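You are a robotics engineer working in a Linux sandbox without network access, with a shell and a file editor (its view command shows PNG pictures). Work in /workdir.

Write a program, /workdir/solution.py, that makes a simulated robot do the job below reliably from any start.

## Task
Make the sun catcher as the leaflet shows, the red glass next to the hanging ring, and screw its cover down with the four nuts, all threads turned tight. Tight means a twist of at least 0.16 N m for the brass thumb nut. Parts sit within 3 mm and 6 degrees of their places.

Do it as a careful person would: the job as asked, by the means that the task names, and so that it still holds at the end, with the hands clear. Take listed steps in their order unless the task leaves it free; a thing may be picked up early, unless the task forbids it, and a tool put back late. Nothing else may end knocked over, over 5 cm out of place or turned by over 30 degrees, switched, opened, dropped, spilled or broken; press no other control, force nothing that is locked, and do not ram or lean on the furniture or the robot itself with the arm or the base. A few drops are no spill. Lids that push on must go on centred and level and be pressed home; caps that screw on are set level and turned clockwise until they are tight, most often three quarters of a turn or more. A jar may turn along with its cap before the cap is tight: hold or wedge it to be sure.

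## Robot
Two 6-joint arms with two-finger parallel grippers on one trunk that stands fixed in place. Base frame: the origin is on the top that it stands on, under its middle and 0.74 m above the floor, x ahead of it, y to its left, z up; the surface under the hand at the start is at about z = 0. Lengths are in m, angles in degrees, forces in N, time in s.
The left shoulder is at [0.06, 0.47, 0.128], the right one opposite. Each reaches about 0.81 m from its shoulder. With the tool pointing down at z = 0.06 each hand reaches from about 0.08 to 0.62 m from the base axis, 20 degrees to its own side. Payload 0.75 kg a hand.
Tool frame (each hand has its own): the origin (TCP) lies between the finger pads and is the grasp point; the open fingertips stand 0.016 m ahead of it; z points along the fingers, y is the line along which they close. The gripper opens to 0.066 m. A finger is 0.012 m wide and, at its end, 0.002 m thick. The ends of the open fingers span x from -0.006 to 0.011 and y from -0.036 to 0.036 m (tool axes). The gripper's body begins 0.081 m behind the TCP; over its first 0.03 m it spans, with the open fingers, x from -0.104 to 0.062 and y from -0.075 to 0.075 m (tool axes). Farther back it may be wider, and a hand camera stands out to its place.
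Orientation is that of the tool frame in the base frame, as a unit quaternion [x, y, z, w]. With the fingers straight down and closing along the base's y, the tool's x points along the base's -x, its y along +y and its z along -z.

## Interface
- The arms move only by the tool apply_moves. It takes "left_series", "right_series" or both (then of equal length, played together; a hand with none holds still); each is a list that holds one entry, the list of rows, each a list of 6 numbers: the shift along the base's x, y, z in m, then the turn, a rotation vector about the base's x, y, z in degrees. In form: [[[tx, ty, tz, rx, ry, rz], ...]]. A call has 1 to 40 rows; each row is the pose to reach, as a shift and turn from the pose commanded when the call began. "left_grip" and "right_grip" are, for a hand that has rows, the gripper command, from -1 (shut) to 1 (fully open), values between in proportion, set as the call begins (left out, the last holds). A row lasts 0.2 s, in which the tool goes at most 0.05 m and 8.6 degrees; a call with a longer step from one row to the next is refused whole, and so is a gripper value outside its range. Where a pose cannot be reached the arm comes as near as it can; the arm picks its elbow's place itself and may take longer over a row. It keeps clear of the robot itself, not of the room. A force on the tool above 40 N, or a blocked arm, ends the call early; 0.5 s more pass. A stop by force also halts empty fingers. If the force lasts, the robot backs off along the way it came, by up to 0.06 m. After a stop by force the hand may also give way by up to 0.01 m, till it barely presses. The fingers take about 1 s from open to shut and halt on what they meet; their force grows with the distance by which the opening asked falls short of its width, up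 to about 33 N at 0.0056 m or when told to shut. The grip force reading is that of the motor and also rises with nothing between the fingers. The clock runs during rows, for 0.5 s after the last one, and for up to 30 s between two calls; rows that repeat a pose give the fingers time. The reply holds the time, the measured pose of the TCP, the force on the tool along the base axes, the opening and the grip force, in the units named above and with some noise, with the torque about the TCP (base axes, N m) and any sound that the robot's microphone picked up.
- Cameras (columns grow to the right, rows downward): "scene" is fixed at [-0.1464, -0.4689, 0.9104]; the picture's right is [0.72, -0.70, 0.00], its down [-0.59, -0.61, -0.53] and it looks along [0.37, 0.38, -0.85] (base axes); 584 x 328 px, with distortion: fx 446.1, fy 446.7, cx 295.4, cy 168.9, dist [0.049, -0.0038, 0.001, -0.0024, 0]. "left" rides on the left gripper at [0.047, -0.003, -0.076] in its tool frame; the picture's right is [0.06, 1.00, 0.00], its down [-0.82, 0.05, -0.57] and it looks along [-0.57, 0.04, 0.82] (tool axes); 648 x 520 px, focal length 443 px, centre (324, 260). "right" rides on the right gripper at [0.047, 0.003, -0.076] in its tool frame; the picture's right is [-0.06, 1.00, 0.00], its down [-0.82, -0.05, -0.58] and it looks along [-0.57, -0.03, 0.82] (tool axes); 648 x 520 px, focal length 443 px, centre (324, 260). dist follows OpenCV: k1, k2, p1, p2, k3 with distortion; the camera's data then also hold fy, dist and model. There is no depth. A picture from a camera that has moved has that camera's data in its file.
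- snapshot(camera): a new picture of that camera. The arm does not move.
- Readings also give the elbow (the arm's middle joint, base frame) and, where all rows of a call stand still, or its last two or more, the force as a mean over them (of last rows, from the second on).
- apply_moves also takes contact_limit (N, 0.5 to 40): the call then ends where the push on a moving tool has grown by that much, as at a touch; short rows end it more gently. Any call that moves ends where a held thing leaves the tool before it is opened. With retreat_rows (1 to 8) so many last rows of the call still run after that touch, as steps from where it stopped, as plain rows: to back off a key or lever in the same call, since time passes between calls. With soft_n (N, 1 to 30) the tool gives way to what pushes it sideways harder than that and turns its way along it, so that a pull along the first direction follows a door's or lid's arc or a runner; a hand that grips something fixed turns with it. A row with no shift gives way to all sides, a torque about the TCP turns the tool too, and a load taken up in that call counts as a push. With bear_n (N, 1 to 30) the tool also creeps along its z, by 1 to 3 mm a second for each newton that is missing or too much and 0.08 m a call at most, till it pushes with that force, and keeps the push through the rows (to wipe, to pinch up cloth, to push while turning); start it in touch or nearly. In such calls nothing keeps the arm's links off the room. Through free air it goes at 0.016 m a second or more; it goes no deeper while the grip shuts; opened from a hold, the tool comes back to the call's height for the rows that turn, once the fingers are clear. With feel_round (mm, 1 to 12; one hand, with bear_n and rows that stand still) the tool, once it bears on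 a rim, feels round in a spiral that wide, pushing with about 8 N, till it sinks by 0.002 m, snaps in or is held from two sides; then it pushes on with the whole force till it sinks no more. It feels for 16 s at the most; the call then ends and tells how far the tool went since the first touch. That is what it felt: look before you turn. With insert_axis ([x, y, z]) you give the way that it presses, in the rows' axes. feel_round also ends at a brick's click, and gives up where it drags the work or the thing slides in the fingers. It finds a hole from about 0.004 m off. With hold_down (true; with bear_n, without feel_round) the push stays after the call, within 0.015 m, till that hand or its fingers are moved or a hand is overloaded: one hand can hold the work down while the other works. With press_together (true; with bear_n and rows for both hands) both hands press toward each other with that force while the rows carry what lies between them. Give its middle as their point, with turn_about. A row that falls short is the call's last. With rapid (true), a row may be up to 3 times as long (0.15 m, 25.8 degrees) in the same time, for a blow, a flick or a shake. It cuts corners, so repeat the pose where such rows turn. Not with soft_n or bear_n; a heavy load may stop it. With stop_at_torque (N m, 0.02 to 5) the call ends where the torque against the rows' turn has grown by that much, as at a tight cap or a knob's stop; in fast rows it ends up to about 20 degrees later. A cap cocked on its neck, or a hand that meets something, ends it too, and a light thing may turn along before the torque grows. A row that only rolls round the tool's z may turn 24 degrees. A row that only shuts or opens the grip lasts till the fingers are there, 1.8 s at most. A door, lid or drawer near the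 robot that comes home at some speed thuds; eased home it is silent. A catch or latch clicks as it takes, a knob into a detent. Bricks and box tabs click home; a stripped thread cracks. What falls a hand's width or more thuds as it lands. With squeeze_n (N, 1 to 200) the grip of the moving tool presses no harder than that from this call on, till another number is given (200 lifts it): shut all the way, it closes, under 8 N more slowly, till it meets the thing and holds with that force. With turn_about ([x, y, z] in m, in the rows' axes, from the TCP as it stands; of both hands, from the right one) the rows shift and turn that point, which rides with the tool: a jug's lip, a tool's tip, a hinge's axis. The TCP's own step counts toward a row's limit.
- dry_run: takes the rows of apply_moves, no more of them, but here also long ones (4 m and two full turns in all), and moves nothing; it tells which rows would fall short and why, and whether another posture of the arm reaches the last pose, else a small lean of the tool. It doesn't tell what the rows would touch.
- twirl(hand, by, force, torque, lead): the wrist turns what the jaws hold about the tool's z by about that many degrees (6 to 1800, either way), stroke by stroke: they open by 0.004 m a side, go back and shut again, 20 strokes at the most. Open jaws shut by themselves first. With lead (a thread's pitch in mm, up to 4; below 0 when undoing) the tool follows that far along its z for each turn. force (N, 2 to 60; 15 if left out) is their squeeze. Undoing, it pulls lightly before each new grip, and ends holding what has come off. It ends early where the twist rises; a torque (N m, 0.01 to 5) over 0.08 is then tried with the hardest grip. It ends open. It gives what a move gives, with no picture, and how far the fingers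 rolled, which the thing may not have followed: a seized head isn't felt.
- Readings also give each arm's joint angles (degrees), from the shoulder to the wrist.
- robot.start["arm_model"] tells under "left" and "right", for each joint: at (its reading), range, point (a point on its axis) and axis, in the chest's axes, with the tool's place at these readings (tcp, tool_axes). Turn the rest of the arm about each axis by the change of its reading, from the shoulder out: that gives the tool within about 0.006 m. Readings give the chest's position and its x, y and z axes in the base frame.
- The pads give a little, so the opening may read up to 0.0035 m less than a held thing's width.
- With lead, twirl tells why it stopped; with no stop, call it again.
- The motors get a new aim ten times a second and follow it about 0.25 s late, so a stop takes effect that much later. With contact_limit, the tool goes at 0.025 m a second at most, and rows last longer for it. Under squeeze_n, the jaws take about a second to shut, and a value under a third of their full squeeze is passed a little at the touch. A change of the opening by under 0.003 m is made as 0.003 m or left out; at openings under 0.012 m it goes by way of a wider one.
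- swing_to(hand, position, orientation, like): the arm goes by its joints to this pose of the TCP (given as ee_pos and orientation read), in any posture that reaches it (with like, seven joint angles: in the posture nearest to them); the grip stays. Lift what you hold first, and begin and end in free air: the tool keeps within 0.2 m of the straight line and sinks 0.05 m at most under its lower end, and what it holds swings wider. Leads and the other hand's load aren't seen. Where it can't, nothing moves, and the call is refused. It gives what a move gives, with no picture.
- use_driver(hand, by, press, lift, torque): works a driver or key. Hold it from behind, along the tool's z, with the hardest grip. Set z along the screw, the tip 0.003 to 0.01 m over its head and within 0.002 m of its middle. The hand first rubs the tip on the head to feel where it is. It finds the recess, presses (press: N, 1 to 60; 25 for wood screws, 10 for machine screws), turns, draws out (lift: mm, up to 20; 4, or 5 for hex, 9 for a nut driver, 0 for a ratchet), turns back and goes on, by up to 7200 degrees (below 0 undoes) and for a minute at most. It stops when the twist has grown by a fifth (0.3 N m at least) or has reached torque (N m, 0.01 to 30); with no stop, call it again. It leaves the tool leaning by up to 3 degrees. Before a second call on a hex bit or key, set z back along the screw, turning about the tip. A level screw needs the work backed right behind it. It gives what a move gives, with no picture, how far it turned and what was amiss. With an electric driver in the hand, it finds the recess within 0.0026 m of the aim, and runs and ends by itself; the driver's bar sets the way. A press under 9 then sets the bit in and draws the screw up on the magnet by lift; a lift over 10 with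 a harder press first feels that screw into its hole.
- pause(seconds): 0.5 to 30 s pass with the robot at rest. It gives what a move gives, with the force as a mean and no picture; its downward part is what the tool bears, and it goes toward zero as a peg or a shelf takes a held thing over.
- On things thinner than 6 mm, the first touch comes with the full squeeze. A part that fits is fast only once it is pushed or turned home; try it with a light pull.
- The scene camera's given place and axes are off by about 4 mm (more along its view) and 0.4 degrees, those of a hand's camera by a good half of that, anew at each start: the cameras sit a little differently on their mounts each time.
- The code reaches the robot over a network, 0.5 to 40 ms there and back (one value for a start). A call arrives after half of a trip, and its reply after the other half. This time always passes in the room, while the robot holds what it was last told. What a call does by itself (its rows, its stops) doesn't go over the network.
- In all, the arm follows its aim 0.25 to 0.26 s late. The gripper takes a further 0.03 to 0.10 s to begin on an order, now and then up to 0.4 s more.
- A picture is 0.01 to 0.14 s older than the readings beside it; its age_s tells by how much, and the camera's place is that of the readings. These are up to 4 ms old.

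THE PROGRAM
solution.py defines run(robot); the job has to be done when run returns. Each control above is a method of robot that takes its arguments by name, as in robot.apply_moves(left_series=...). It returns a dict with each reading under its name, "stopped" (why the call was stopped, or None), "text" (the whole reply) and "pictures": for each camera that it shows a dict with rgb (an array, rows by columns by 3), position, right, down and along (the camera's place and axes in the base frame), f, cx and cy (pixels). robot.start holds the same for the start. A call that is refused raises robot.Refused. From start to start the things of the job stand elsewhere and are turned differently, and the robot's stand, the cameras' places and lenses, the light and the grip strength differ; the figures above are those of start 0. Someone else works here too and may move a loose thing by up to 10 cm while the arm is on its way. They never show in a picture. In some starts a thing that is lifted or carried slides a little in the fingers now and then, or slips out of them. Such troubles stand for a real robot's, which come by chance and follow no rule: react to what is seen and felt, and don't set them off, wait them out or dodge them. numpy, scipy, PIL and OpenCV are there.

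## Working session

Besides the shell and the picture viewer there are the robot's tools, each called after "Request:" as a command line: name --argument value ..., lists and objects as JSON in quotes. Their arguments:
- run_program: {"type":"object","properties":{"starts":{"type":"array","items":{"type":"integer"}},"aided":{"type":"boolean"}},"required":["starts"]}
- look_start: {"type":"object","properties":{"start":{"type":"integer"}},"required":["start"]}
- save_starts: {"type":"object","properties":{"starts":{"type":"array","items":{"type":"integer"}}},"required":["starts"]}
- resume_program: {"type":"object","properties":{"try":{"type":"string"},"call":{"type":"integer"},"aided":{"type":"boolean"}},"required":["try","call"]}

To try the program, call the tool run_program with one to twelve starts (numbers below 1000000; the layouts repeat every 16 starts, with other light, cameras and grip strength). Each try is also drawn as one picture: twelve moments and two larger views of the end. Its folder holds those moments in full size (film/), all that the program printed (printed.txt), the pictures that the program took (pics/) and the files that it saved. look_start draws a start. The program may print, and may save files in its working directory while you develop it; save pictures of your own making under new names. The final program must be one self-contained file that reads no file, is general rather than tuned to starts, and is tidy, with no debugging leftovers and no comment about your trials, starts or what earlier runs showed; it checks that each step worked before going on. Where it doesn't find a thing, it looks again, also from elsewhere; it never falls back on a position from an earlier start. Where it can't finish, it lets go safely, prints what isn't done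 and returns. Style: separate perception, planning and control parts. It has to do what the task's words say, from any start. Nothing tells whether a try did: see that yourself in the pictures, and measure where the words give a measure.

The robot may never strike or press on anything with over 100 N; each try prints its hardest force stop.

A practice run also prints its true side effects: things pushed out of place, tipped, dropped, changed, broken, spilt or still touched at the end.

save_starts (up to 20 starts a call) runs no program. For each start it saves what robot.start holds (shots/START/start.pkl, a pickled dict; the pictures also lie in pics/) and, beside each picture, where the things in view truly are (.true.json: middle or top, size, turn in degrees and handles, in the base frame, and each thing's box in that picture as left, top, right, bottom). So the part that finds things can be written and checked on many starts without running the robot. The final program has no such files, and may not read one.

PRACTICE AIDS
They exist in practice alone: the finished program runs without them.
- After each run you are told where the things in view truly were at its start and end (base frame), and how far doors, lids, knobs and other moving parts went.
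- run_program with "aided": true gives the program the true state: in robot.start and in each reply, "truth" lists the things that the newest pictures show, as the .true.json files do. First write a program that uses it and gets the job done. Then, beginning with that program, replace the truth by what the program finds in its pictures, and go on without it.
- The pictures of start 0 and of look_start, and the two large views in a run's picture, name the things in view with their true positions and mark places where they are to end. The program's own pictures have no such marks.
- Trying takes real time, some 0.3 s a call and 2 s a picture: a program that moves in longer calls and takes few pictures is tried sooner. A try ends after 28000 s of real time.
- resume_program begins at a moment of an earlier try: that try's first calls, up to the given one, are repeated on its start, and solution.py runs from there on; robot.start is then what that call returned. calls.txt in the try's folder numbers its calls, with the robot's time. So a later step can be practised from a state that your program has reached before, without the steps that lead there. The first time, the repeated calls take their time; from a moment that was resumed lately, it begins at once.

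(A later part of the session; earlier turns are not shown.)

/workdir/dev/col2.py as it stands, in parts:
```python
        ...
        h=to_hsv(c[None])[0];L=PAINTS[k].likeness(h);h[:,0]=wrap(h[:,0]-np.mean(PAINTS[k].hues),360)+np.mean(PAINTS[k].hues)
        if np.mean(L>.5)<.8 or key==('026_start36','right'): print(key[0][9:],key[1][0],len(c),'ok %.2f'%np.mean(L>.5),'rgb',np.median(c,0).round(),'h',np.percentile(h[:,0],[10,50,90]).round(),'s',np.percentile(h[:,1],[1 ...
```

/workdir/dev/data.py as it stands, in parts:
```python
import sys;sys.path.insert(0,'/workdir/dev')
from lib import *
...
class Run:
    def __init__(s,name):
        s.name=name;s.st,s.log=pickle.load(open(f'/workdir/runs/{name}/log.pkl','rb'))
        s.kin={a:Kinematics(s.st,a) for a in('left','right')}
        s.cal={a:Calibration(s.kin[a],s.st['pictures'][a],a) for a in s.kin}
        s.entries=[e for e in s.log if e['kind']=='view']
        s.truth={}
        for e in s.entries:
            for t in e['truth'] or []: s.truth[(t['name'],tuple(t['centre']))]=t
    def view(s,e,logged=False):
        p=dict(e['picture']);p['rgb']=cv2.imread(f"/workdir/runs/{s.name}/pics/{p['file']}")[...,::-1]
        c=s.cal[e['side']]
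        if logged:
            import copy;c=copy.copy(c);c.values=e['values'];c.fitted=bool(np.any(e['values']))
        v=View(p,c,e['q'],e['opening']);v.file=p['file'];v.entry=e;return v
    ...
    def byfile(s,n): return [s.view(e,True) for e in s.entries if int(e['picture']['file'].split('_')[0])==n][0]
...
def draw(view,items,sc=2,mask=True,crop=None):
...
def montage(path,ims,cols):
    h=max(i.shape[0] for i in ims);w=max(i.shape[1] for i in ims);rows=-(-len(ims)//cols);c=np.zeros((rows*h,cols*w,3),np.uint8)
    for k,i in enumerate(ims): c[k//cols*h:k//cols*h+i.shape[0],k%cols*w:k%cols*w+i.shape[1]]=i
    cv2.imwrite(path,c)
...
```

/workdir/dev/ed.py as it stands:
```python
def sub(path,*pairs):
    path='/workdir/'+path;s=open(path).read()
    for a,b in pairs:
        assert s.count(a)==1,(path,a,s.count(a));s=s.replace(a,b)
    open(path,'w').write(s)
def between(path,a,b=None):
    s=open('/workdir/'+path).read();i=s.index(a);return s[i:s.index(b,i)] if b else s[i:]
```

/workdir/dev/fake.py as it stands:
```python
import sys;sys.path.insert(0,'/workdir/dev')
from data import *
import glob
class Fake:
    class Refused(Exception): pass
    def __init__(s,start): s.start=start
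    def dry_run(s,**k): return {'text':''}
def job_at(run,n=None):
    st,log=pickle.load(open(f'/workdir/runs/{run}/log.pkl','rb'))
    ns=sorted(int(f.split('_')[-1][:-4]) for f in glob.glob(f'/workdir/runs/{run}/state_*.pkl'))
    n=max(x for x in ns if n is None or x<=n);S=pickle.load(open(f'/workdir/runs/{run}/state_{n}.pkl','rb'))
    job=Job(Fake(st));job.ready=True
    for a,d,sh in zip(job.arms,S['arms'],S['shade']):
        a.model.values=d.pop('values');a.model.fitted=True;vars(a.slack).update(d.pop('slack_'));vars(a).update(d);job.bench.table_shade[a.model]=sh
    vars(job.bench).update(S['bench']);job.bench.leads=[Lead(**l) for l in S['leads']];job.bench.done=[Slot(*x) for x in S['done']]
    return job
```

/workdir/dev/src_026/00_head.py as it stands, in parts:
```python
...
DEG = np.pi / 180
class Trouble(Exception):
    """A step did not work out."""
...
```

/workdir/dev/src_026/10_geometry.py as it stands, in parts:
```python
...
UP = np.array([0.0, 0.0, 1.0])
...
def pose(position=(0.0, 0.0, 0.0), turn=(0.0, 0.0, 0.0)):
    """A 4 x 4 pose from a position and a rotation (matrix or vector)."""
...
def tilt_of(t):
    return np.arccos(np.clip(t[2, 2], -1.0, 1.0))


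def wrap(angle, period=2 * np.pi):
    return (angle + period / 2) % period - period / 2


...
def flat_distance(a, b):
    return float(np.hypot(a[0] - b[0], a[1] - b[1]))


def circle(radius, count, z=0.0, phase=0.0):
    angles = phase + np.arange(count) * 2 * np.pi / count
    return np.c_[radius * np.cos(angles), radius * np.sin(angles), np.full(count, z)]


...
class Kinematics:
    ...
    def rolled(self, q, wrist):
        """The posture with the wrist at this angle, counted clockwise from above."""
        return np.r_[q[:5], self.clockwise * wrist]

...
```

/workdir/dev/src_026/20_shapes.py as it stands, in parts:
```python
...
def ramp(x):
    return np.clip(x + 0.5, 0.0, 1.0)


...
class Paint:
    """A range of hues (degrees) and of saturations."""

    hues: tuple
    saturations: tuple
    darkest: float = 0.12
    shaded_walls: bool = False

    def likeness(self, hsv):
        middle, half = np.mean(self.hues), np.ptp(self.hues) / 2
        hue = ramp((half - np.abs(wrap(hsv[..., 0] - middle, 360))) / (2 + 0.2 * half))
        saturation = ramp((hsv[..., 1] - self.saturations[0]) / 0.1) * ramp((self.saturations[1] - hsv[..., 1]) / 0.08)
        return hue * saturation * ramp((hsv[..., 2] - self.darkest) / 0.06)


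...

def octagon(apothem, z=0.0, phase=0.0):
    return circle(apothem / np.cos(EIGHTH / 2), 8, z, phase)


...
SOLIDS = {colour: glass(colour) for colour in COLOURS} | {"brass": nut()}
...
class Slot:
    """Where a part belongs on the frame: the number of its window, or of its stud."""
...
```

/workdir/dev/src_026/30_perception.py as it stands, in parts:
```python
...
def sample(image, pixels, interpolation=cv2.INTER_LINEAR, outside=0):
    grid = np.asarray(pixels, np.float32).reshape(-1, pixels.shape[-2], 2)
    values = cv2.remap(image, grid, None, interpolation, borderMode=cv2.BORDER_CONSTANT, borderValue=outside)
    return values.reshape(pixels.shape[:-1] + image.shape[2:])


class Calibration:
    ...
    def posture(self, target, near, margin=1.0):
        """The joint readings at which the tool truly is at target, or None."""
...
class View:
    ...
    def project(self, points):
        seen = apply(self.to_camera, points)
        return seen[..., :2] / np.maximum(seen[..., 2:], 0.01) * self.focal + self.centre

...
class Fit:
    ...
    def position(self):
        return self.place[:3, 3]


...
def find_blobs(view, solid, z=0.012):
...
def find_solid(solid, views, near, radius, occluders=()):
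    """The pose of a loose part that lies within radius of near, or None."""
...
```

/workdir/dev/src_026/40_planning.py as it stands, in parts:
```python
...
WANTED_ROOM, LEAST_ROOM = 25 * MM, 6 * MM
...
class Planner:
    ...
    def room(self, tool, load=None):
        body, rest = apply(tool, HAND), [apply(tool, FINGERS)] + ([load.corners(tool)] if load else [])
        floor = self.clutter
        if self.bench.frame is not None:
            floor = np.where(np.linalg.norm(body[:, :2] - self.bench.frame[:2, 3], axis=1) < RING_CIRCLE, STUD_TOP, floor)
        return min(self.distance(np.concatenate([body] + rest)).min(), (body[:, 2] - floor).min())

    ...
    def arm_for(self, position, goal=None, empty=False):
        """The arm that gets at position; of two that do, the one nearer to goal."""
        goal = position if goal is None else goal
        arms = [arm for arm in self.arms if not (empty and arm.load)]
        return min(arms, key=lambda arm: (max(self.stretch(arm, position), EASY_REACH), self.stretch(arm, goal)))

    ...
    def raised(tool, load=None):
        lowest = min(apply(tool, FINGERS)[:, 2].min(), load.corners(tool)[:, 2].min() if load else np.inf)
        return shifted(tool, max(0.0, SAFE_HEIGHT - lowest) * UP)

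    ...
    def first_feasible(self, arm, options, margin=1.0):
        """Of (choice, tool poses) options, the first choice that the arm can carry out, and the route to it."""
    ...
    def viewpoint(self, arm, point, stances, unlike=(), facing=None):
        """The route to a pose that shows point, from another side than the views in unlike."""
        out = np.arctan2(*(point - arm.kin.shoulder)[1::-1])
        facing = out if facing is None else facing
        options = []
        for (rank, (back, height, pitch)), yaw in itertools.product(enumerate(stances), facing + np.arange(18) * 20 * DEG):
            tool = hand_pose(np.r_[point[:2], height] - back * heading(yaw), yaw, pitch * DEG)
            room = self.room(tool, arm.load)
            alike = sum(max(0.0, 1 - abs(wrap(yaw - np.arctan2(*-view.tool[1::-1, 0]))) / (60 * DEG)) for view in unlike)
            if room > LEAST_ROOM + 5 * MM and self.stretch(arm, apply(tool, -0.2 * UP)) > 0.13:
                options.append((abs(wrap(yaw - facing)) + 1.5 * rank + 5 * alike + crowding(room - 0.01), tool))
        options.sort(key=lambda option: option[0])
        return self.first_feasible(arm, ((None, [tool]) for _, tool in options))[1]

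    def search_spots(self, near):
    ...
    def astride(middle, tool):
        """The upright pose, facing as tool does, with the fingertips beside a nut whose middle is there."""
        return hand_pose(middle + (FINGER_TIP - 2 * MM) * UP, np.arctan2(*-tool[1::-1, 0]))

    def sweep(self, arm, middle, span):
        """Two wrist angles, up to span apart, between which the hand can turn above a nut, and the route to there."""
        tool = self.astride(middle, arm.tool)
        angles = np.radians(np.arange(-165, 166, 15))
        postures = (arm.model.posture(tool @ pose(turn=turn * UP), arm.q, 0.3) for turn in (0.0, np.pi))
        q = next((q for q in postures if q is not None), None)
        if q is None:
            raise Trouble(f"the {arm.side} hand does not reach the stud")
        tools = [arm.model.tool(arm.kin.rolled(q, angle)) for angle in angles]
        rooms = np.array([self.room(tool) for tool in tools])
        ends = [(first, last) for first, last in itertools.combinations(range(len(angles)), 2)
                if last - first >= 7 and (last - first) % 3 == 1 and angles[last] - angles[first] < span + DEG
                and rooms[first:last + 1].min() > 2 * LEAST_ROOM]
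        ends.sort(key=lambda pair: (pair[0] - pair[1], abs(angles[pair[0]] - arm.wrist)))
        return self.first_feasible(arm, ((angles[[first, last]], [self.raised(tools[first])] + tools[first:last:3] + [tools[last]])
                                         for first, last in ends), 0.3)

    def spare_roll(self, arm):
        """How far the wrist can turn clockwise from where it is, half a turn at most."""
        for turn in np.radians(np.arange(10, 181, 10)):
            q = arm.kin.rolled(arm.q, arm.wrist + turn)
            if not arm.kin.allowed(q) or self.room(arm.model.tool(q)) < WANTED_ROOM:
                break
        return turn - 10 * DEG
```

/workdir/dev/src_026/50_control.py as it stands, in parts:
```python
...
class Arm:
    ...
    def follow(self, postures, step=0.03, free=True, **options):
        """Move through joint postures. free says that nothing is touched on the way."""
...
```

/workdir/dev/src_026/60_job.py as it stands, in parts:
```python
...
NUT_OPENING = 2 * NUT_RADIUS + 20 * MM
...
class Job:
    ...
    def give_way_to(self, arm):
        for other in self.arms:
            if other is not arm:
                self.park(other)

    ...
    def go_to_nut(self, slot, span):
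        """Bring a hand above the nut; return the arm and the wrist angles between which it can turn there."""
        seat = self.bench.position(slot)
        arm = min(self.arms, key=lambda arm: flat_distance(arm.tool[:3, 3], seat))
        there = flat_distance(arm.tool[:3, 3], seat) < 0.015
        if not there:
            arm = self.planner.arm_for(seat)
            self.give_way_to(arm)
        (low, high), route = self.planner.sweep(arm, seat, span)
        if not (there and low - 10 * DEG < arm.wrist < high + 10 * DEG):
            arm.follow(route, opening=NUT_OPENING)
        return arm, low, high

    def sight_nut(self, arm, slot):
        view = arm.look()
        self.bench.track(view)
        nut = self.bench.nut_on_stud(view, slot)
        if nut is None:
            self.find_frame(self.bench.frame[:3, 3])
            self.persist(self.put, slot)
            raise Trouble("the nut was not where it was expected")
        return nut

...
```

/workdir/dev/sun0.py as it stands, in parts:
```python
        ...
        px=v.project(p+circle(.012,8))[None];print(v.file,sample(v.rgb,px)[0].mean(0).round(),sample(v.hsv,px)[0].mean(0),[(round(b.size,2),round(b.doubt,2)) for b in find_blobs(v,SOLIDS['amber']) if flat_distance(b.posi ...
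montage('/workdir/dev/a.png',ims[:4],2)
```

```bash
cd /workdir && ls shots | wc -l; cat > dev/col3.py <<'E'
import sys;sys.path.insert(0,'/workdir/dev')
from data import *
import os,json
r=Run('026_start36');print({k[0] for k in r.truth})
ims=[]
S=sorted(int(s) for s in os.listdir('/workdir/shots'))
rows=[]
for s in S:
    st=pickle.load(open(f'/workdir/shots/{s}/start.pkl','rb'))
    rows.append((s,*[np.percentile(st['pictures'][c]['rgb'].min(axis=2),70) for c in('left','right')],*[(st['pictures'][c]['rgb'].min(axis=2)>250).mean() for c in('left','right')]))
rows=np.array(rows);print(rows[np.argsort(-rows[:,4])][:12])
for s in rows[np.argsort(-rows[:,4]),0][:6].tolist()+rows[np.argsort(rows[:,2]),0][:3].tolist():
    im=np.ascontiguousarray(pickle.load(open(f'/workdir/shots/{int(s)}/start.pkl','rb'))['pictures']['right']['rgb'][...,::-1]);cv2.putText(im,str(int(s)),(4,24),0,.9,(255,0,255),2);ims.append(cv2.resize(im,None,fx=.66,fy=.66,interpolation=cv2.INTER_AREA))
montage('/workdir/dev/a.png',ims,3)
print(json.load(open('/workdir/shots/100/pics/000_right.true.json')))
E
python dev/col3.py | cut -c1-900
```

```text
36
{'slab glass board', 'green glass wedge', 'brass thumb nut', 'blue glass wedge', 'round pocket frame', 'orange t-shirt', 'fretwork board', 'red glass wedge', 'amber glass sun', 'orange glass wedge', 'fretted cover'}
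[[ 12.    94.   126.     0.     0.  ]
 [  9.   108.   116.     0.     0.  ]
 [ 15.   124.   101.     0.     0.  ]
 [110.   119.    97.     0.01   0.  ]
 [100.   127.   120.     0.01   0.  ]
 [112.   114.   104.     0.     0.  ]
 [108.   105.   106.     0.     0.  ]
 [107.   102.   120.     0.     0.  ]
 [ 13.   103.   118.     0.     0.  ]
 [103.   117.   103.     0.     0.  ]
 [111.    99.    91.     0.     0.  ]
 [ 14.    98.    91.     0.     0.  ]]
{'time_s': 0.0, 'things': [{'name': 'round pocket frame', 'centre': [0.341, 0.007, 0.02], 'size': [0.19, 0.211, 0.04], 'yaw': -95.0, 'tilt': 0, 'foot_top_z': [0.0, 0.04], 'box': [423, 0, 648, 195]}, {'name': 'amber glass sun', 'centre': [0.294, -0.276, 0.017], 'size': [0.042, 0.042, 0.018], 'yaw': -87.0, 'tilt': 0, 'foot_top_z': [0.008, 0.026], 'box': [105, 0, 185, 59]}, {'name': 'orange glass wedge', 'centre': [0.381, -0.146, 0.017], 'size': [0.035, 0.044, 0.018], 'yaw': 138.0, 'tilt': 0, 'foot_top_z': [0.008, 0.026], 'box': [319, 115, 381, 181]}, {'name': 'red glass wedge', 'centre': [0.414, -0.234, 0.017], 'size': [0.035, 0.044, 0.018], 'yaw': 3.0, 'tilt': 0, 'foot_top_z': [0.008, 0.026], 'box': [203, 168, 260, 218]}, {'name': 'red glass wedge', 'centre': [0.036, -0.169, 0.009], 'size': [0.035, 0.044, 0.018], 'yaw': 93.0, 'tilt': 0, 'foot_top_z': [0.0, 0.018]}, {'name': 'orange glass 
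```

View /workdir/dev/a.png

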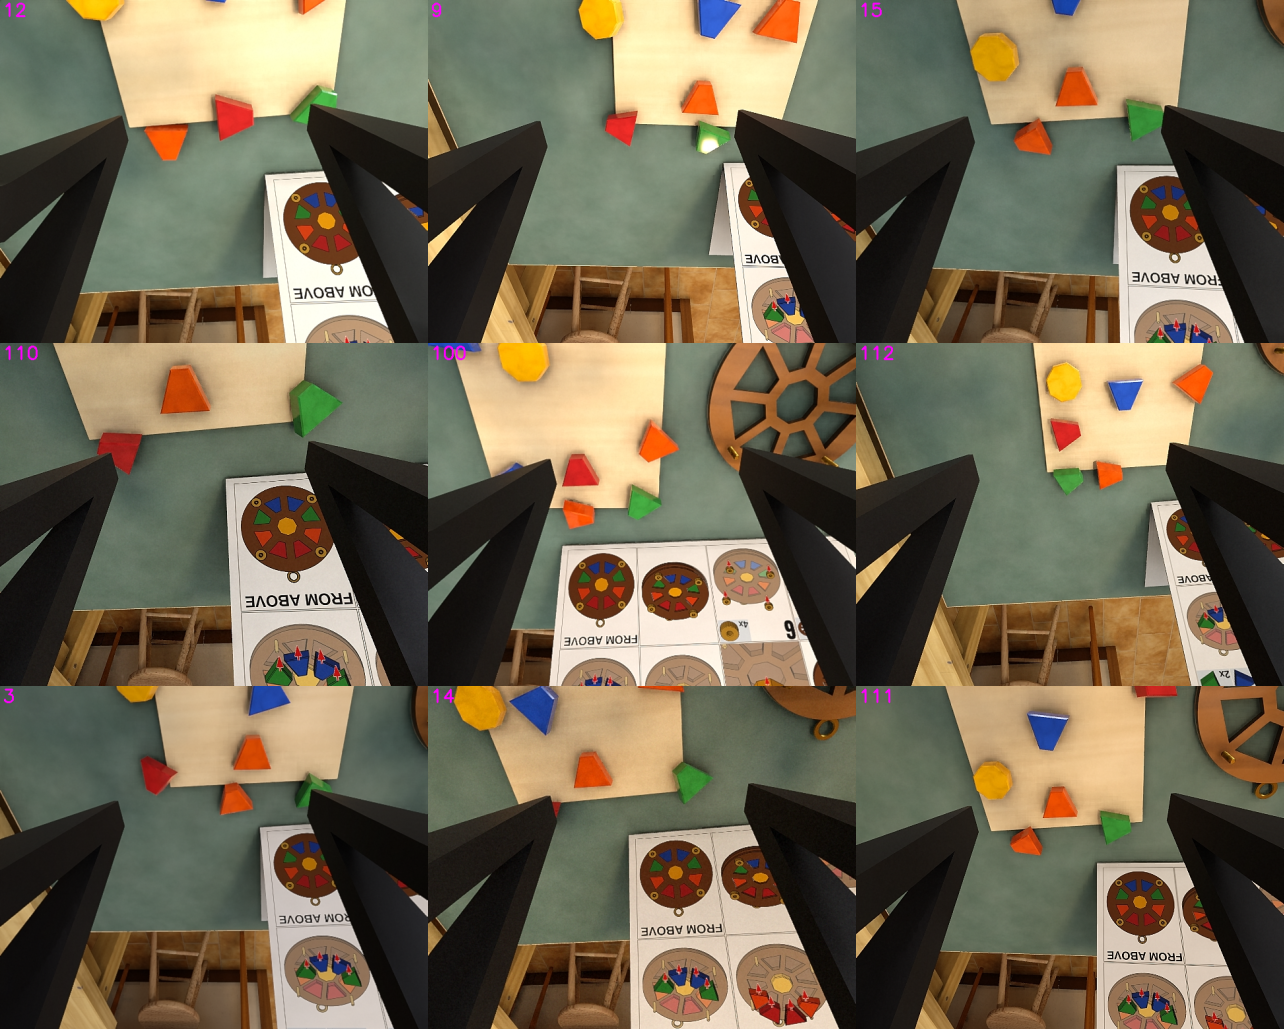

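```bash
cd /workdir; cat > dev/sun1.py <<'E'
import sys;sys.path.insert(0,'/workdir/dev')
from data import *
r=Run('026_start36');ims=[]
im=cv2.imread('/workdir/runs/026_start36/pics/000_right.png');ims.append(im)
es=[e for e in r.entries if e['side']=='right']
print([e['picture']['file'][:3] for e in es[:30]])
for e in [es[0],es[4]]+[e for e in es if e['picture']['file'][:3] in('102','106','109')]: ims.append(draw(r.view(e,True),[],1,mask=False))
montage('/workdir/dev/a.png',ims,3)
import os
for name in sorted(os.listdir('/workdir/runs')):
    if name[:3] in('025','026'):
        fs=sorted(os.listdir(f'/workdir/runs/{name}/pics'));o=[]
        for side in('left','right'):
            f=[x for x in fs if x.endswith(side+'.png') and len(x.split('_')[0])==3][1:14]
            o.append(np.median([np.median(cv2.imread(f'/workdir/runs/{name}/pics/{x}')[:150,150:500,1]) for x in f]))
        print(name[9:],o[0],o[1],end=' | ')
E
python dev/sun1.py
```

```text
['010', '014', '017', '021', '024', '028', '031', '035', '038', '042', '088', '092', '095', '099', '102', '106', '109', '113', '116', '120', '123', '127', '130', '135', '138', '142', '145', '252', '255', '295']
10 98.0 120.0 | 12 94.0 114.0 | 15 104.0 109.0 | 16 108.0 121.0 | 17 113.0 159.0 | 18 95.0 110.0 | 19 82.0 99.0 | 20 121.0 98.0 | 21 99.0 107.0 | 29 86.0 96.0 | 7 104.0 115.0 | 8 87.0 118.0 | 30 83.0 122.0 | 31 96.0 111.0 | 32 97.0 119.0 | 33 95.0 142.0 | 34 94.0 78.0 | 35 77.0 92.0 | 36 118.0 155.0 | 37 77.0 119.0 | 38 120.0 136.0 | 39 103.0 93.0 | 42 111.0 135.0 | 43 86.0 84.0 | 
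```

View /workdir/dev/a.png

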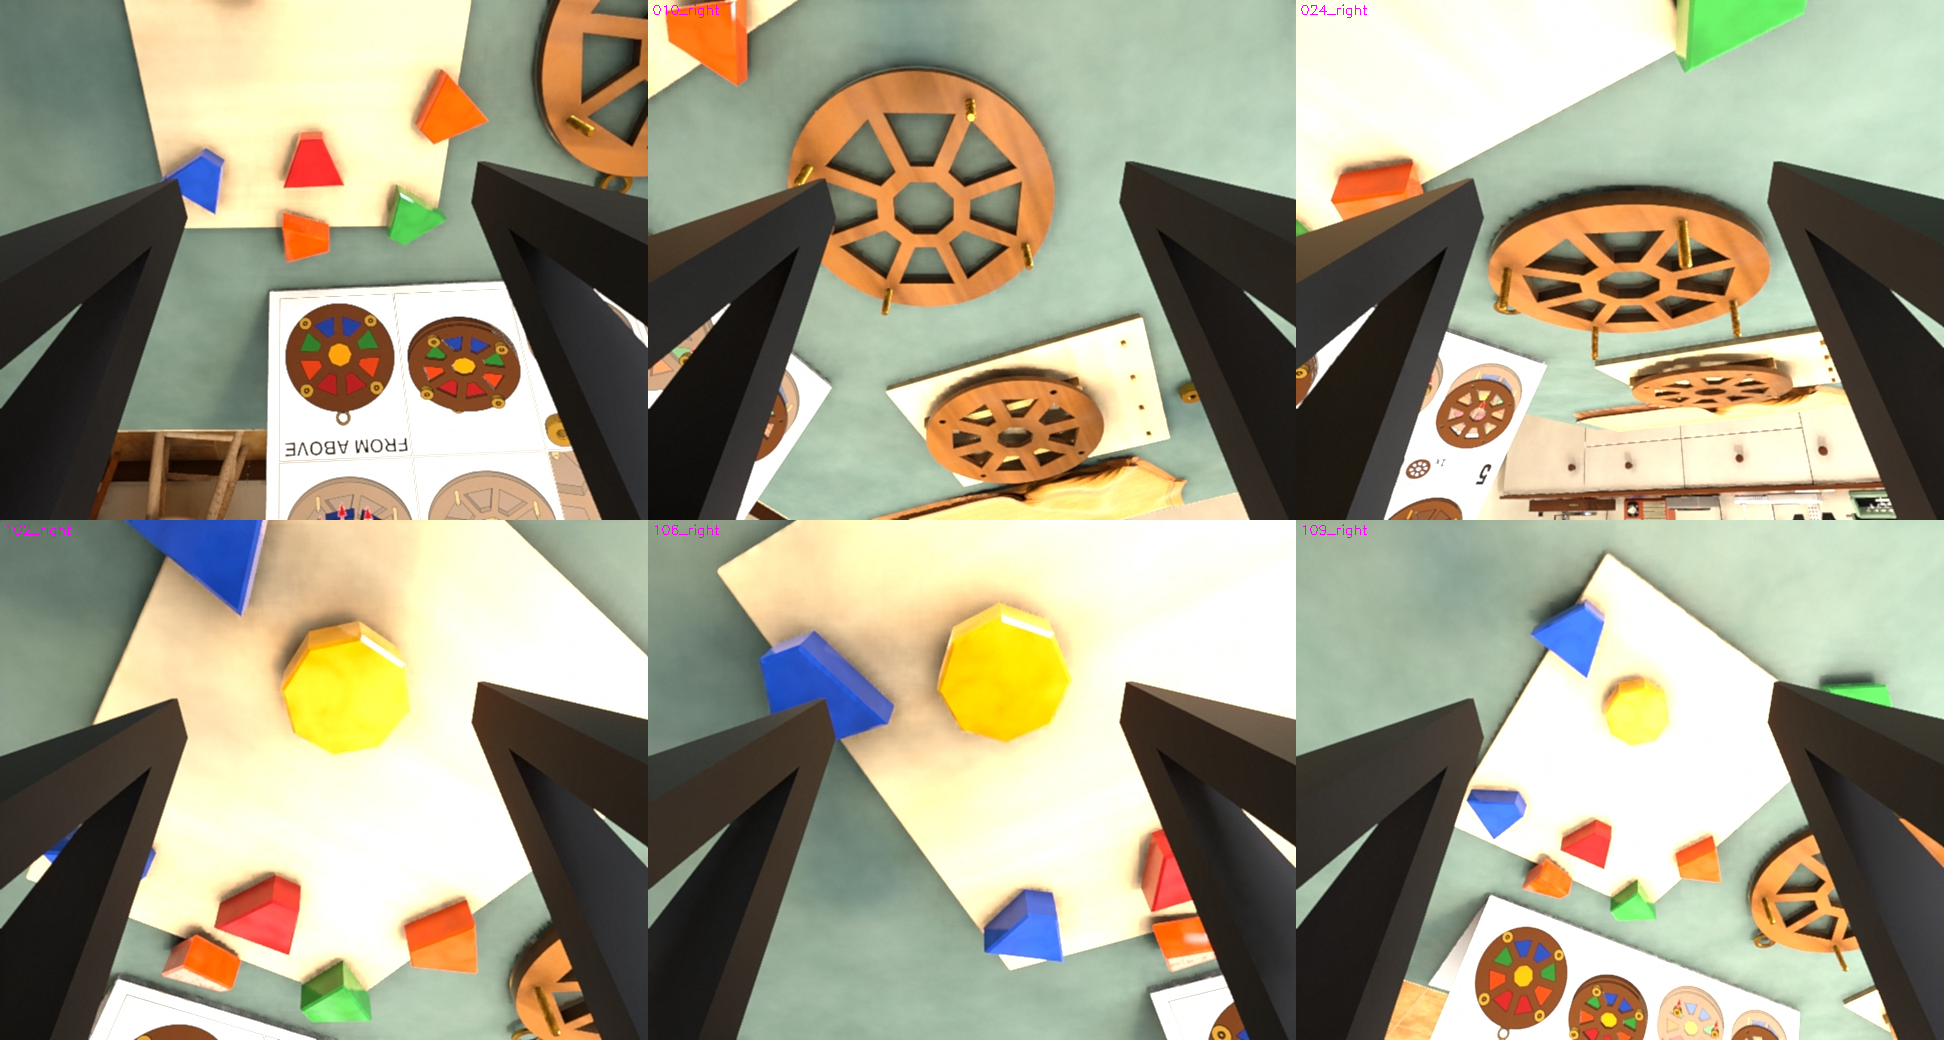

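```bash
cd /workdir && python - <<'E'
import sys;sys.path.insert(0,'dev')
from ed import *
sub('src/20_shapes.py',
(between('src/20_shapes.py','    """A range of hues (degrees) and of saturations."""','def octagon'),
'''    """A range of hues (degrees) and of saturations. Where the picture is overexposed, the paint looks yellower and paler."""

    hues: tuple
    saturations: tuple
    darkest: float = 0.12
    yellowing: float = 0.0
    paling: float = 0.0
    shaded_walls: bool = False

    def likeness(self, hsv):
        hue, saturation, value = np.moveaxis(hsv, -1, 0)
        clipped = ramp((value - 0.97) / 0.04)
        half = (self.hues[1] + self.yellowing * clipped - self.hues[0]) / 2
        in_hue = ramp((half - np.abs(wrap(hue - self.hues[0] - half, 360))) / (2 + 0.1 * (self.hues[1] - self.hues[0])))
        rich = ramp((saturation - self.saturations[0] + self.paling * clipped) / 0.1) * ramp((self.saturations[1] - saturation) / 0.08)
        return in_hue * rich * ramp((value - self.darkest) / 0.06)


PAINTS = {
    "red": Paint((-14, 10), (0.5, 1.1)),
    "orange": Paint((11, 25), (0.72, 1.1), 0.3, yellowing=8),
    "amber": Paint((34, 54), (0.65, 1.1), 0.3, yellowing=11, paling=0.2),
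    "green": Paint((90, 135), (0.42, 1.1)),
    "blue": Paint((208, 245), (0.45, 1.1)),
    "brass": Paint((29, 56), (0.55, 1.1), yellowing=9),
    "wood": Paint((17, 34), (0.5, 0.92), yellowing=8, shaded_walls=True),
}


'''))
E
python dev/build.py dev/x_trace.py; cat > dev/sun2.py <<'E'
import sys;sys.path.insert(0,'/workdir/dev')
from data import *
r=Run('026_start36');vs=[r.byfile(n) for n in(102,106)]
f=find_solid(SOLIDS['amber'],vs,np.array([.298,-.28,.012]),.03);print(f.position*1e3,tilt_of(f.place)/DEG,f.support)
T=[t for t in r.truth.values() if 'glass' in t['name'] and 'board' not in t['name']]
for t in T:
    k=t['name'].split()[0];p=np.array(t['centre']);o=[];hs=[]
    for e in r.entries[:90]:
        if e['side']!='right' or not e['values'].any(): continue
        v=r.view(e,True);px=v.project(p+.009*UP+circle(.005,8))[None]
        if np.linalg.norm(p-v.eye)>.4 or sample(cv2.dilate(v.fingers,np.ones((41,41)),borderValue=1),px,cv2.INTER_NEAREST,1).any(): continue
        b=[b for b in find_blobs(v,SOLIDS[k]) if flat_distance(b.position,p)<.03];o.append(min([x.doubt for x in b],default=9));hs.append(np.median(sample(v.hsv,px)[0],0))
    print(k,(p*1e3).round(),np.round(o,1),np.round(hs,2).T[:2].tolist() if k=='orange' else '')
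E
python dev/sun2.py | cut -c1-400
grep -v "dry run" runs/026_start32/trace.txt | grep -n "tighten\|DONE\|!!" | tail -32 | cut -c1-150;  grep "dry run" runs/026_start32/trace.txt | tail -3
```

```text
[ 296.07 -274.07   16.46] 0.598812662931261 0.8746438746438746
amber [ 294. -276.   17.] [0.  0.1 0.1 0.  0.1 0.  0.  0.1 0.  0.  0.  0.1 0. ] 
orange [ 381. -146.   17.] [0.2 0.1 0.6 0.1] [[28.479999542236328, 30.8799991607666, 33.08000183105469, 28.770000457763672], [0.75, 0.7599999904632568, 0.7200000286102295, 0.7799999713897705]]
red [ 414. -234.   17.] [0.3 0.2 0.2 0.2 0.2 0.1 0.2] 
red [  36. -169.    9.] [0.2 0.1 0.3 0.1 0.2] 
orange [ 479. -238.   16.] [0.1 1.  0.1 1.  0.1] [[29.1200008392334, 38.810001373291016, 30.219999313354492, 50.279998779296875, 30.420000076293945], [0.9100000262260437, 0.2199999988079071, 0.8899999856948853, 0.14000000059604645, 0.8999999761581421]]
green [ 201. -153.   12.] [0.7 0.2 0.1 0.2 0.3 0.1] 
blue [ 427. -314.   17.] [0.2 0.1 0.4 0.3 0.1 0.4 0.3] 
blue [ 272. -340.   17.] [0.1 0.  0.1 0.1 0.2] 
green [ 461. -160.   17.] [0.3 0.8 0.2 0.2 0.8 0.2] 
850: 895 1354.0  tighten brass2
867: 934 1405.3  DONE brass2 state 934 [191 29 12 y88 t0]
868: 934 1405.3  tighten brass1
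878: 958 1432.9  DONE brass1 state 958 [191 27 11 y87 t0]
879: 958 1432.9  tighten brass3
888: 984 1466.2  DONE brass3 state 984 [189 27 12 y87 t0]
889: 984 1466.2  tighten brass0
899:1003 1491.0  DONE brass0 state 1003 [190 25 12 y86 t0]
900:1003 1491.0  tighten brass2
909:1019 1513.2  DONE brass2 state 1019 [195 26 13 y83 t0]
910:1019 1513.2  tighten brass1
919:1037 1534.8  DONE brass1 state 1037 [194 24 11 y83 t0]
920:1037 1534.8  tighten brass3
929:1053 1556.1  DONE brass3 state 1053 [192 24 12 y83 t0]
930:1053 1556.1  tighten brass0
938:1071 1577.1  DONE brass0 state 1071 [193 23 12 y83 t0]
939:1071 1577.1  tighten brass2
948:1087 1598.6  DONE brass2 state 1087 [195 25 12 y82 t0]
949:1087 1598.6  tighten brass1
950:1087 1598.6  !! tighten the right hand finds no way there
952:1087 1598.6  tighten brass1
953:1087 1598.6  !! tighten the right hand finds no way there
955:1087 1598.6  tighten brass1
956:1087 1598.6  !! tighten the right hand finds no way there
958:1087 1598.6  tighten brass1
959:1087 1598.6  !! tighten the right hand finds no way there
961:1087 1598.6  tighten brass1
962:1087 1598.6  !! tighten the right hand finds no way there
964:1087 1598.6  tighten brass1
965:1087 1598.6  !! tighten the right hand finds no way there
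967:1087 1598.6  tighten brass1
968:1087 1598.6  !! tighten the right hand finds no way there
```

```bash
cd /workdir && sed -i 's/(0.72, 1.1), 0.3, yellowing=8)/(0.72, 1.1), 0.3, yellowing=10, paling=0.04)/' src/20_shapes.py && python dev/build.py dev/x_trace.py && cat > dev/sw0.py <<'E'
import sys;sys.path.insert(0,'/workdir/dev')
from fake import *
for n in(1019,1087):
    job=job_at('026_start32',n);pl=job.planner;seat=job.bench.position(Slot('brass',1));print(n,seat*1e3)
    for arm in job.arms:
        tool=pl.astride(seat,arm.tool);angles=np.radians(np.arange(-165,166,15))
        qs=[arm.model.posture(tool@pose(turn=t*UP),arm.q,.3) for t in(0,np.pi)];q=next((q for q in qs if q is not None),None)
        if q is None: print(arm.side,'no q');continue
        print(arm.side,(arm.tool[:3,3]*1e3).round(),np.round([pl.room(arm.model.tool(arm.kin.rolled(q,a)))*1e3 for a in angles]).astype(int))
        try: print(np.degrees(pl.sweep(arm,seat,195*DEG)[0]))
        except Trouble as e: print(e)
E
python dev/sw0.py; sed -n 949,953p runs/026_start32/trace.txt; grep -c "dry run" runs/026_start32/trace.txt; tail -12 runs/026_start32/calls.txt
```

```text
1019 [129.49 -25.71  33.75]
right [246. -41.  60.] [ 19  12  20   8 -10  -7 -10   1  24  13  16  22  20  12  20  21  17  22  19  19  23  12  16]
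[-30. 165.]
left [299. 340. 169.] [22 20 12 17 23 17 22 20 18 26 13 15 23 20 12 18 12 -9 -6 -9 -2 23 13]
[-135.   60.]
1087 [128.8  -24.53  33.57]
right [245. -38.  76.] [ 18  11  19   6 -11  -8 -11   1  22  12  16  21  18  11  19  20  16  21  18  18  22  11  16]
the right hand finds no way there
left [299. 341. 170.] [ 21  19  11  17  21  16  21  19  17  25  12  14  22  19  11  17  10 -10  -7 -10  -2  24  12]
[-120.   30.]
1087 1598.6  tighten brass1
1087 1598.6  !! tighten the right hand finds no way there
1087 1598.6  recover 
1087 1598.6  tighten brass1
1087 1598.6  !! tighten the right hand finds no way there
0
1079 1589.3 s snapshot
1080 1590.9 s apply_moves
1081 1591.7 s apply_moves
1082 1592.4 s apply_moves
1083 1593.7 s apply_moves
1084 1594.8 s apply_moves
1085 1596.0 s apply_moves
1086 1597.1 s apply_moves
1087 1598.6 s apply_moves
1088 1598.8 s dry_run
1089 1599.6 s swing_to
1090 1603.3 s apply_moves
```

```bash
cd /workdir && python - <<'E'
import sys;sys.path.insert(0,'dev')
from ed import *
sub('src/40_planning.py',
(between('src/40_planning.py',"        ends = [(first, last) for first, last in itertools.combinations","    def spare_roll"),
'''        options = []
        for first, last in itertools.combinations(range(len(angles)), 2):
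            turn, room = angles[last] - angles[first], rooms[first:last + 1].min()
            if (last - first) % 3 == 1 and 50 * DEG < turn < span + DEG and room > LEAST_ROOM:
                rank = (turn < 90 * DEG, room < 2 * LEAST_ROOM, first - last, abs(angles[first] - arm.wrist))
                options.append((rank, angles[[first, last]], [self.raised(tools[first])] + tools[first:last:3] + [tools[last]]))
        options.sort(key=lambda option: option[0])
        return self.first_feasible(arm, (option[1:] for option in options), 0.3)

'''))
sub('src/60_job.py',
(between('src/60_job.py',"        arm = min(self.arms, key=lambda arm: flat_distance(arm.tool[:3, 3], seat))\n","    def sight_nut"),
'''        there = [arm for arm in self.arms if flat_distance(arm.tool[:3, 3], seat) < 0.015]
        first = there[0] if there else self.planner.arm_for(seat)
        for arm in sorted(self.arms, key=lambda arm: arm is not first):
            self.give_way_to(arm)
            try:
                (low, high), route = self.planner.sweep(arm, seat, span)
            except Trouble:
                continue
            if not (arm in there and low - 10 * DEG < arm.wrist < high + 10 * DEG):
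                arm.follow(route, opening=NUT_OPENING)
            return arm, low, high
        raise Trouble("neither hand finds a way round the nut")

'''))
E
python dev/build.py dev/x_trace.py; python dev/sw0.py | grep -v "^right \[\|^left \["; for s in 37 42 35; do grep DONE runs/026_start$s/trace.txt | awk '{printf "%s(%s,%s,%s) ",$4,$(NF-4),$(NF-3),$(NF-1)}' | tr -d '['; echo; done; grep -n "lay_cover" runs/026_start35/trace.txt | head -3; awk '/lay_cover/{f=1} f' runs/026_start35/trace.txt | grep -v "dry run\|evidence" | head -60 | cut -c1-160
```

```text
1019 [129.49 -25.71  33.75]
[-30. 165.]
[-135.   60.]
1087 [128.8  -24.53  33.57]
[-30. 165.]
[-120.   30.]
state(269,11,y-5) amber8(269,11,y-5) red0(269,11,y-5) red7(269,12,y-5) orange1(269,12,y-5) orange6(269,11,y-5) blue3(269,11,y-5) blue4(269,11,y-5) green2(269,12,y-5) green5(269,11,y-5) state(269,12,y-5) cover0(268,14,y-6) brass0(268,14,y-5) brass0(267,14,y-5) brass2(267,15,y-5) brass2(268,19,y-6) brass1(269,20,y-7) brass1(266,29,y-9) brass3(264,33,y-10) brass3(262,40,y-9) brass0(264,45,y-8) brass2(264,44,y-8) brass1(262,44,y-9) brass3(263,43,y-9) brass0(264,49,y-8) brass2(263,48,y-8) brass1(263,49,y-8) brass3(264,48,y-8) brass0(263,49,y-8) brass2(263,48,y-8) brass1(263,49,y-9) brass3(263,49,y-9) 
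state(345,11,y-104) amber8(345,11,y-104) red0(345,11,y-104) red7(346,11,y-104) orange1(345,11,y-104) orange6(345,11,y-104) blue3(345,9,y-103) blue4(346,10,y-102) green2(346,10,y-103) green5(346,10,y-103) state(346,7,y-101) cover0(345,8,y-102) brass0(346,11,y-103) brass0(344,7,y-105) brass2(344,5,y-104) brass2(342,8,y-104) brass1(342,8,y-104) brass1(339,11,y-103) brass3(338,16,y-102) brass3(336,12,y-101) brass0(336,14,y-101) brass2(336,11,y-100) brass1(337,11,y-101) brass3(337,13,y-102) brass0(336,13,y-103) brass2(336,10,y-102) brass1(336,10,y-103) brass3(336,19,y-110) brass0(336,20,y-109) brass2(335,17,y-109) brass1(335,17,y-109) brass3(336,19,y-111) brass0(335,23,y-114) brass2(335,21,y-112) brass1(335,21,y-113) brass3(335,23,y-114) brass0(334,25,y-115) brass2(331,24,y-116) brass1(331,24,y-117) brass3(331,26,y-118) brass0(331,27,y-118) brass2(330,25,y-117) brass1(330,24,y-118) brass3(330,27,y-119) brass0(330,28,y-120) brass2(330,26,y-119) brass1(331,27,y-120) brass3(332,26,y-121) 
state(302,10,y165) amber8(302,10,y165) red0(302,10,y165) red7(302,10,y166) orange1(302,10,y166) orange6(302,10,y166) blue3(302,11,y165) blue4(303,9,y164) green2(303,10,y164) green5(303,11,y163) state(303,11,y163) cover0(303,13,y163) brass0(303,14,y163) brass0(304,15,y162) brass2(305,15,y162) brass2(302,17,y164) brass1(300,16,y165) brass1(300,15,y165) brass3(301,17,y163) brass3(299,22,y163) brass0(296,22,y162) brass2(297,24,y161) brass1(297,22,y161) brass3(298,27,y160) brass0(298,24,y160) brass2(298,26,y159) brass1(299,25,y158) brass3(300,27,y157) brass0(300,24,y157) brass2(301,27,y156) brass1(298,25,y155) brass3(299,31,y153) brass0(299,31,y153) brass2(299,30,y152) brass1(299,28,y153) brass3(300,31,y152) brass0(300,32,y152) brass2(300,30,y151) brass1(300,28,y151) brass3(300,30,y150) 
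390: 413  539.2  lay_cover cover0
418: 438  568.2  !! lay_cover the frame is no longer where it was
424: 449  585.5  lay_cover cover0
 413  539.2  lay_cover cover0
 413  539.2    seek cover0
 413  539.2      examine_cover L (293 268 26)
 416  542.9        find_plate #462 -> fit([311 260 26 y44 t0] s0.98 v0.98 n504) 
 419  545.0        find_plate #465 -> fit([311 260 26 y45 t0] s0.87 v0.75 n578) 
 419  545.0      = [311 260 26 y180 t0] 
 419  545.0    = L [311 260 26 y180 t0] 
 419  545.0    watch_frame R
 424  549.9      track #470 True <-0.0 -1.5 -0.2|-0.0 0.1 0.8>
 424  549.9    take L cover0 [311 260 26 y180 t0]
 426  551.3      grip L 0.034 -> 34.0 
 426  551.3      grasp L -> w 18 pitch -0 lean 0 room 83 stretch 318 stops 2 
 428  553.8      refit #474 -> <-0.3 -0.9 0.3|-0.1 0.3 0.2> s0.74 v0.28 
 430  554.8      settle L -> True [ 0.2 -0.1 -0.2] 
 431  556.2      settle L -> True [-0.1  0.1 -0.6] 
 432  561.9      grip L 0.000 -> 19.4 
 433  563.5    bring L cover0 R
 436  566.8      refit #482 -> <-1.6 1.6 -0.0|-0.3 -0.5 0.7> s0.91 v0.68 
 436  566.8    = [0 0 15 y0 t0] 
 436  566.8    enter L R [0 0 15 y0 t0] 0.019
 438  568.2      refit #484 -> <0.1 0.3 -0.0|0.0 0.0 0.1> s0.93 v0.69 
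 438  568.2      track #484 False <0.0 0.0 0.0|0.0 0.0 0.0>
 438  568.2    !! enter the frame is no longer where it was
 438  568.2  !! lay_cover the frame is no longer where it was
 438  568.2  recover 
 440  570.2    set_down L (303 9 12)
 442  573.0      resting_attitude  -> [0 0 7 y-112 t1] 
 447  582.6      press L ->  F[ 2. -1.  6.] 
 448  583.9      grip L 0.035 -> 33.7 
 449  585.5  lay_cover cover0
 449  585.5    seek cover0
 449  585.5      examine_cover L (540 290 7)
 452  590.9        find_plate #499 -> fit([530 297 6 y38 t1] s1.00 v0.98 n564) 
 455  593.1        find_plate #502 -> fit([530 298 6 y38 t1] s0.99 v0.76 n617) 
 455  593.1      = [530 298 6 y128 t1] 
 455  593.1    = L [530 298 6 y128 t1] 
 455  593.1    watch_frame R
 460  599.0    take L cover0 [530 298 6 y128 t1]
 462  600.5      grip L 0.034 -> 34.0 
 462  600.5      grasp L -> w 18 pitch 1 lean 0 room 63 stretch 488 stops 2 
 464  603.9      refit #512 -> <1.0 -0.6 0.4|0.0 0.4 -0.1> s0.67 v0.28 
 466  605.0      settle L -> True [-0.8 -0.1  0. ] 
 468  607.1      settle L -> False [ 0.3 -0.2 -3.1] 
 470  609.3      grip L 0.000 -> 16.7 
 471  611.0    bring L cover0 R
 474  616.9      refit #522 -> <-1.7 -0.2 -0.8|0.1 -0.5 1.6> s0.94 v0.90 
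 474  616.9    = [-0 -0 15 y-90 t0] 
 474  616.9    enter L R [-0 -0 15 y-90 t0] 0.019
 476  618.0      refit #524 -> <-0.2 0.4 -0.0|-0.0 0.0 0.0> s0.89 v0.89 
 476  618.0      track #524 False <0.0 0.0 0.0|0.0 0.0 0.0>
 476  618.0    !! enter the frame is no longer where it was
 476  618.0  !! lay_cover the frame is no longer where it was
 476  618.0  recover 
 476  618.0    set_down L (303 9 12)
 479  621.2      resting_attitude  -> [0 0 7 y114 t1] 
 483  630.5      press L ->  F[-0. -1.  4.] 
 484  631.6      grip L 0.033 -> 32.3 
 485  633.2  lay_cover cover0
 485  633.2    seek cover0
 485  633.2      examine_cover L (530 299 7)
```

```bash
cd /workdir; ls; ls src dev runs | head -120; wc -l src/*.py
```

```text
dev
pics
runs
shots
solution.py
src
start0
dev:
a.png
an1.py
an2.py
an3.py
an4.py
an5.py
an6.py
b.png
base0.py
bev0.py
build.py
c.png
cal0.pkl
cal0.py
cal1.py
cal2.pkl
cal2.py
cal3.py
calls.py
col0.py
col1.py
col2.py
col3.py
collar.py
colours_025.pkl
colours_026.pkl
cover.pkl
cover.png
creep.py
d.png
data.py
dry0.py
dry1.py
dry2.py
dry3.py
ed.py
fake.py
fing0.py
fing1.py
fing2.py
frameL.pkl
frameL.png
frameR.pkl
frameR.png
geo0.py
grid.py
harness.py
ih0.py
ih1.py
jumps.py
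kin0.py
lib.py
m0.png
m1.png
m2.png
m3.png
meas0.py
meas1.py
mont.py
moved.py
moves.py
nutcases.pkl
nuts.py
plot.py
probe1.py
probe2.py
probe3.py
probe4.py
proto.py
reach0.py
reg1.py
reg2.py
rim0.py
rim1.py
rim2.py
ring1.py
ring2.py
series.py
sl0.py
sol0.py
sol_021.py
src_021
src_025
src_026
stud_err.py
sun0.py
sun1.py
sun2.py
sw0.py
t1.py
tab0.py
tab1.py
tab2.py
tight.py
visits.pkl
visits.py
x_data.py
x_drop.py
x_ins.py
x_probe.py
x_res.py
x_trace.py
yaws.py

runs:
002_start1
003_start0
004_start0
005_start0
006_start0
007_start0
008_start3
009_start1
009_start2
009_start4
009_start5
010_start1
010_start3
011_start1
    28 src/00_head.py
   170 src/10_geometry.py
   220 src/20_shapes.py
   479 src/30_perception.py
   153 src/35_bench.py
   343 src/40_planning.py
   282 src/50_control.py
   618 src/60_job.py
  2293 total
```

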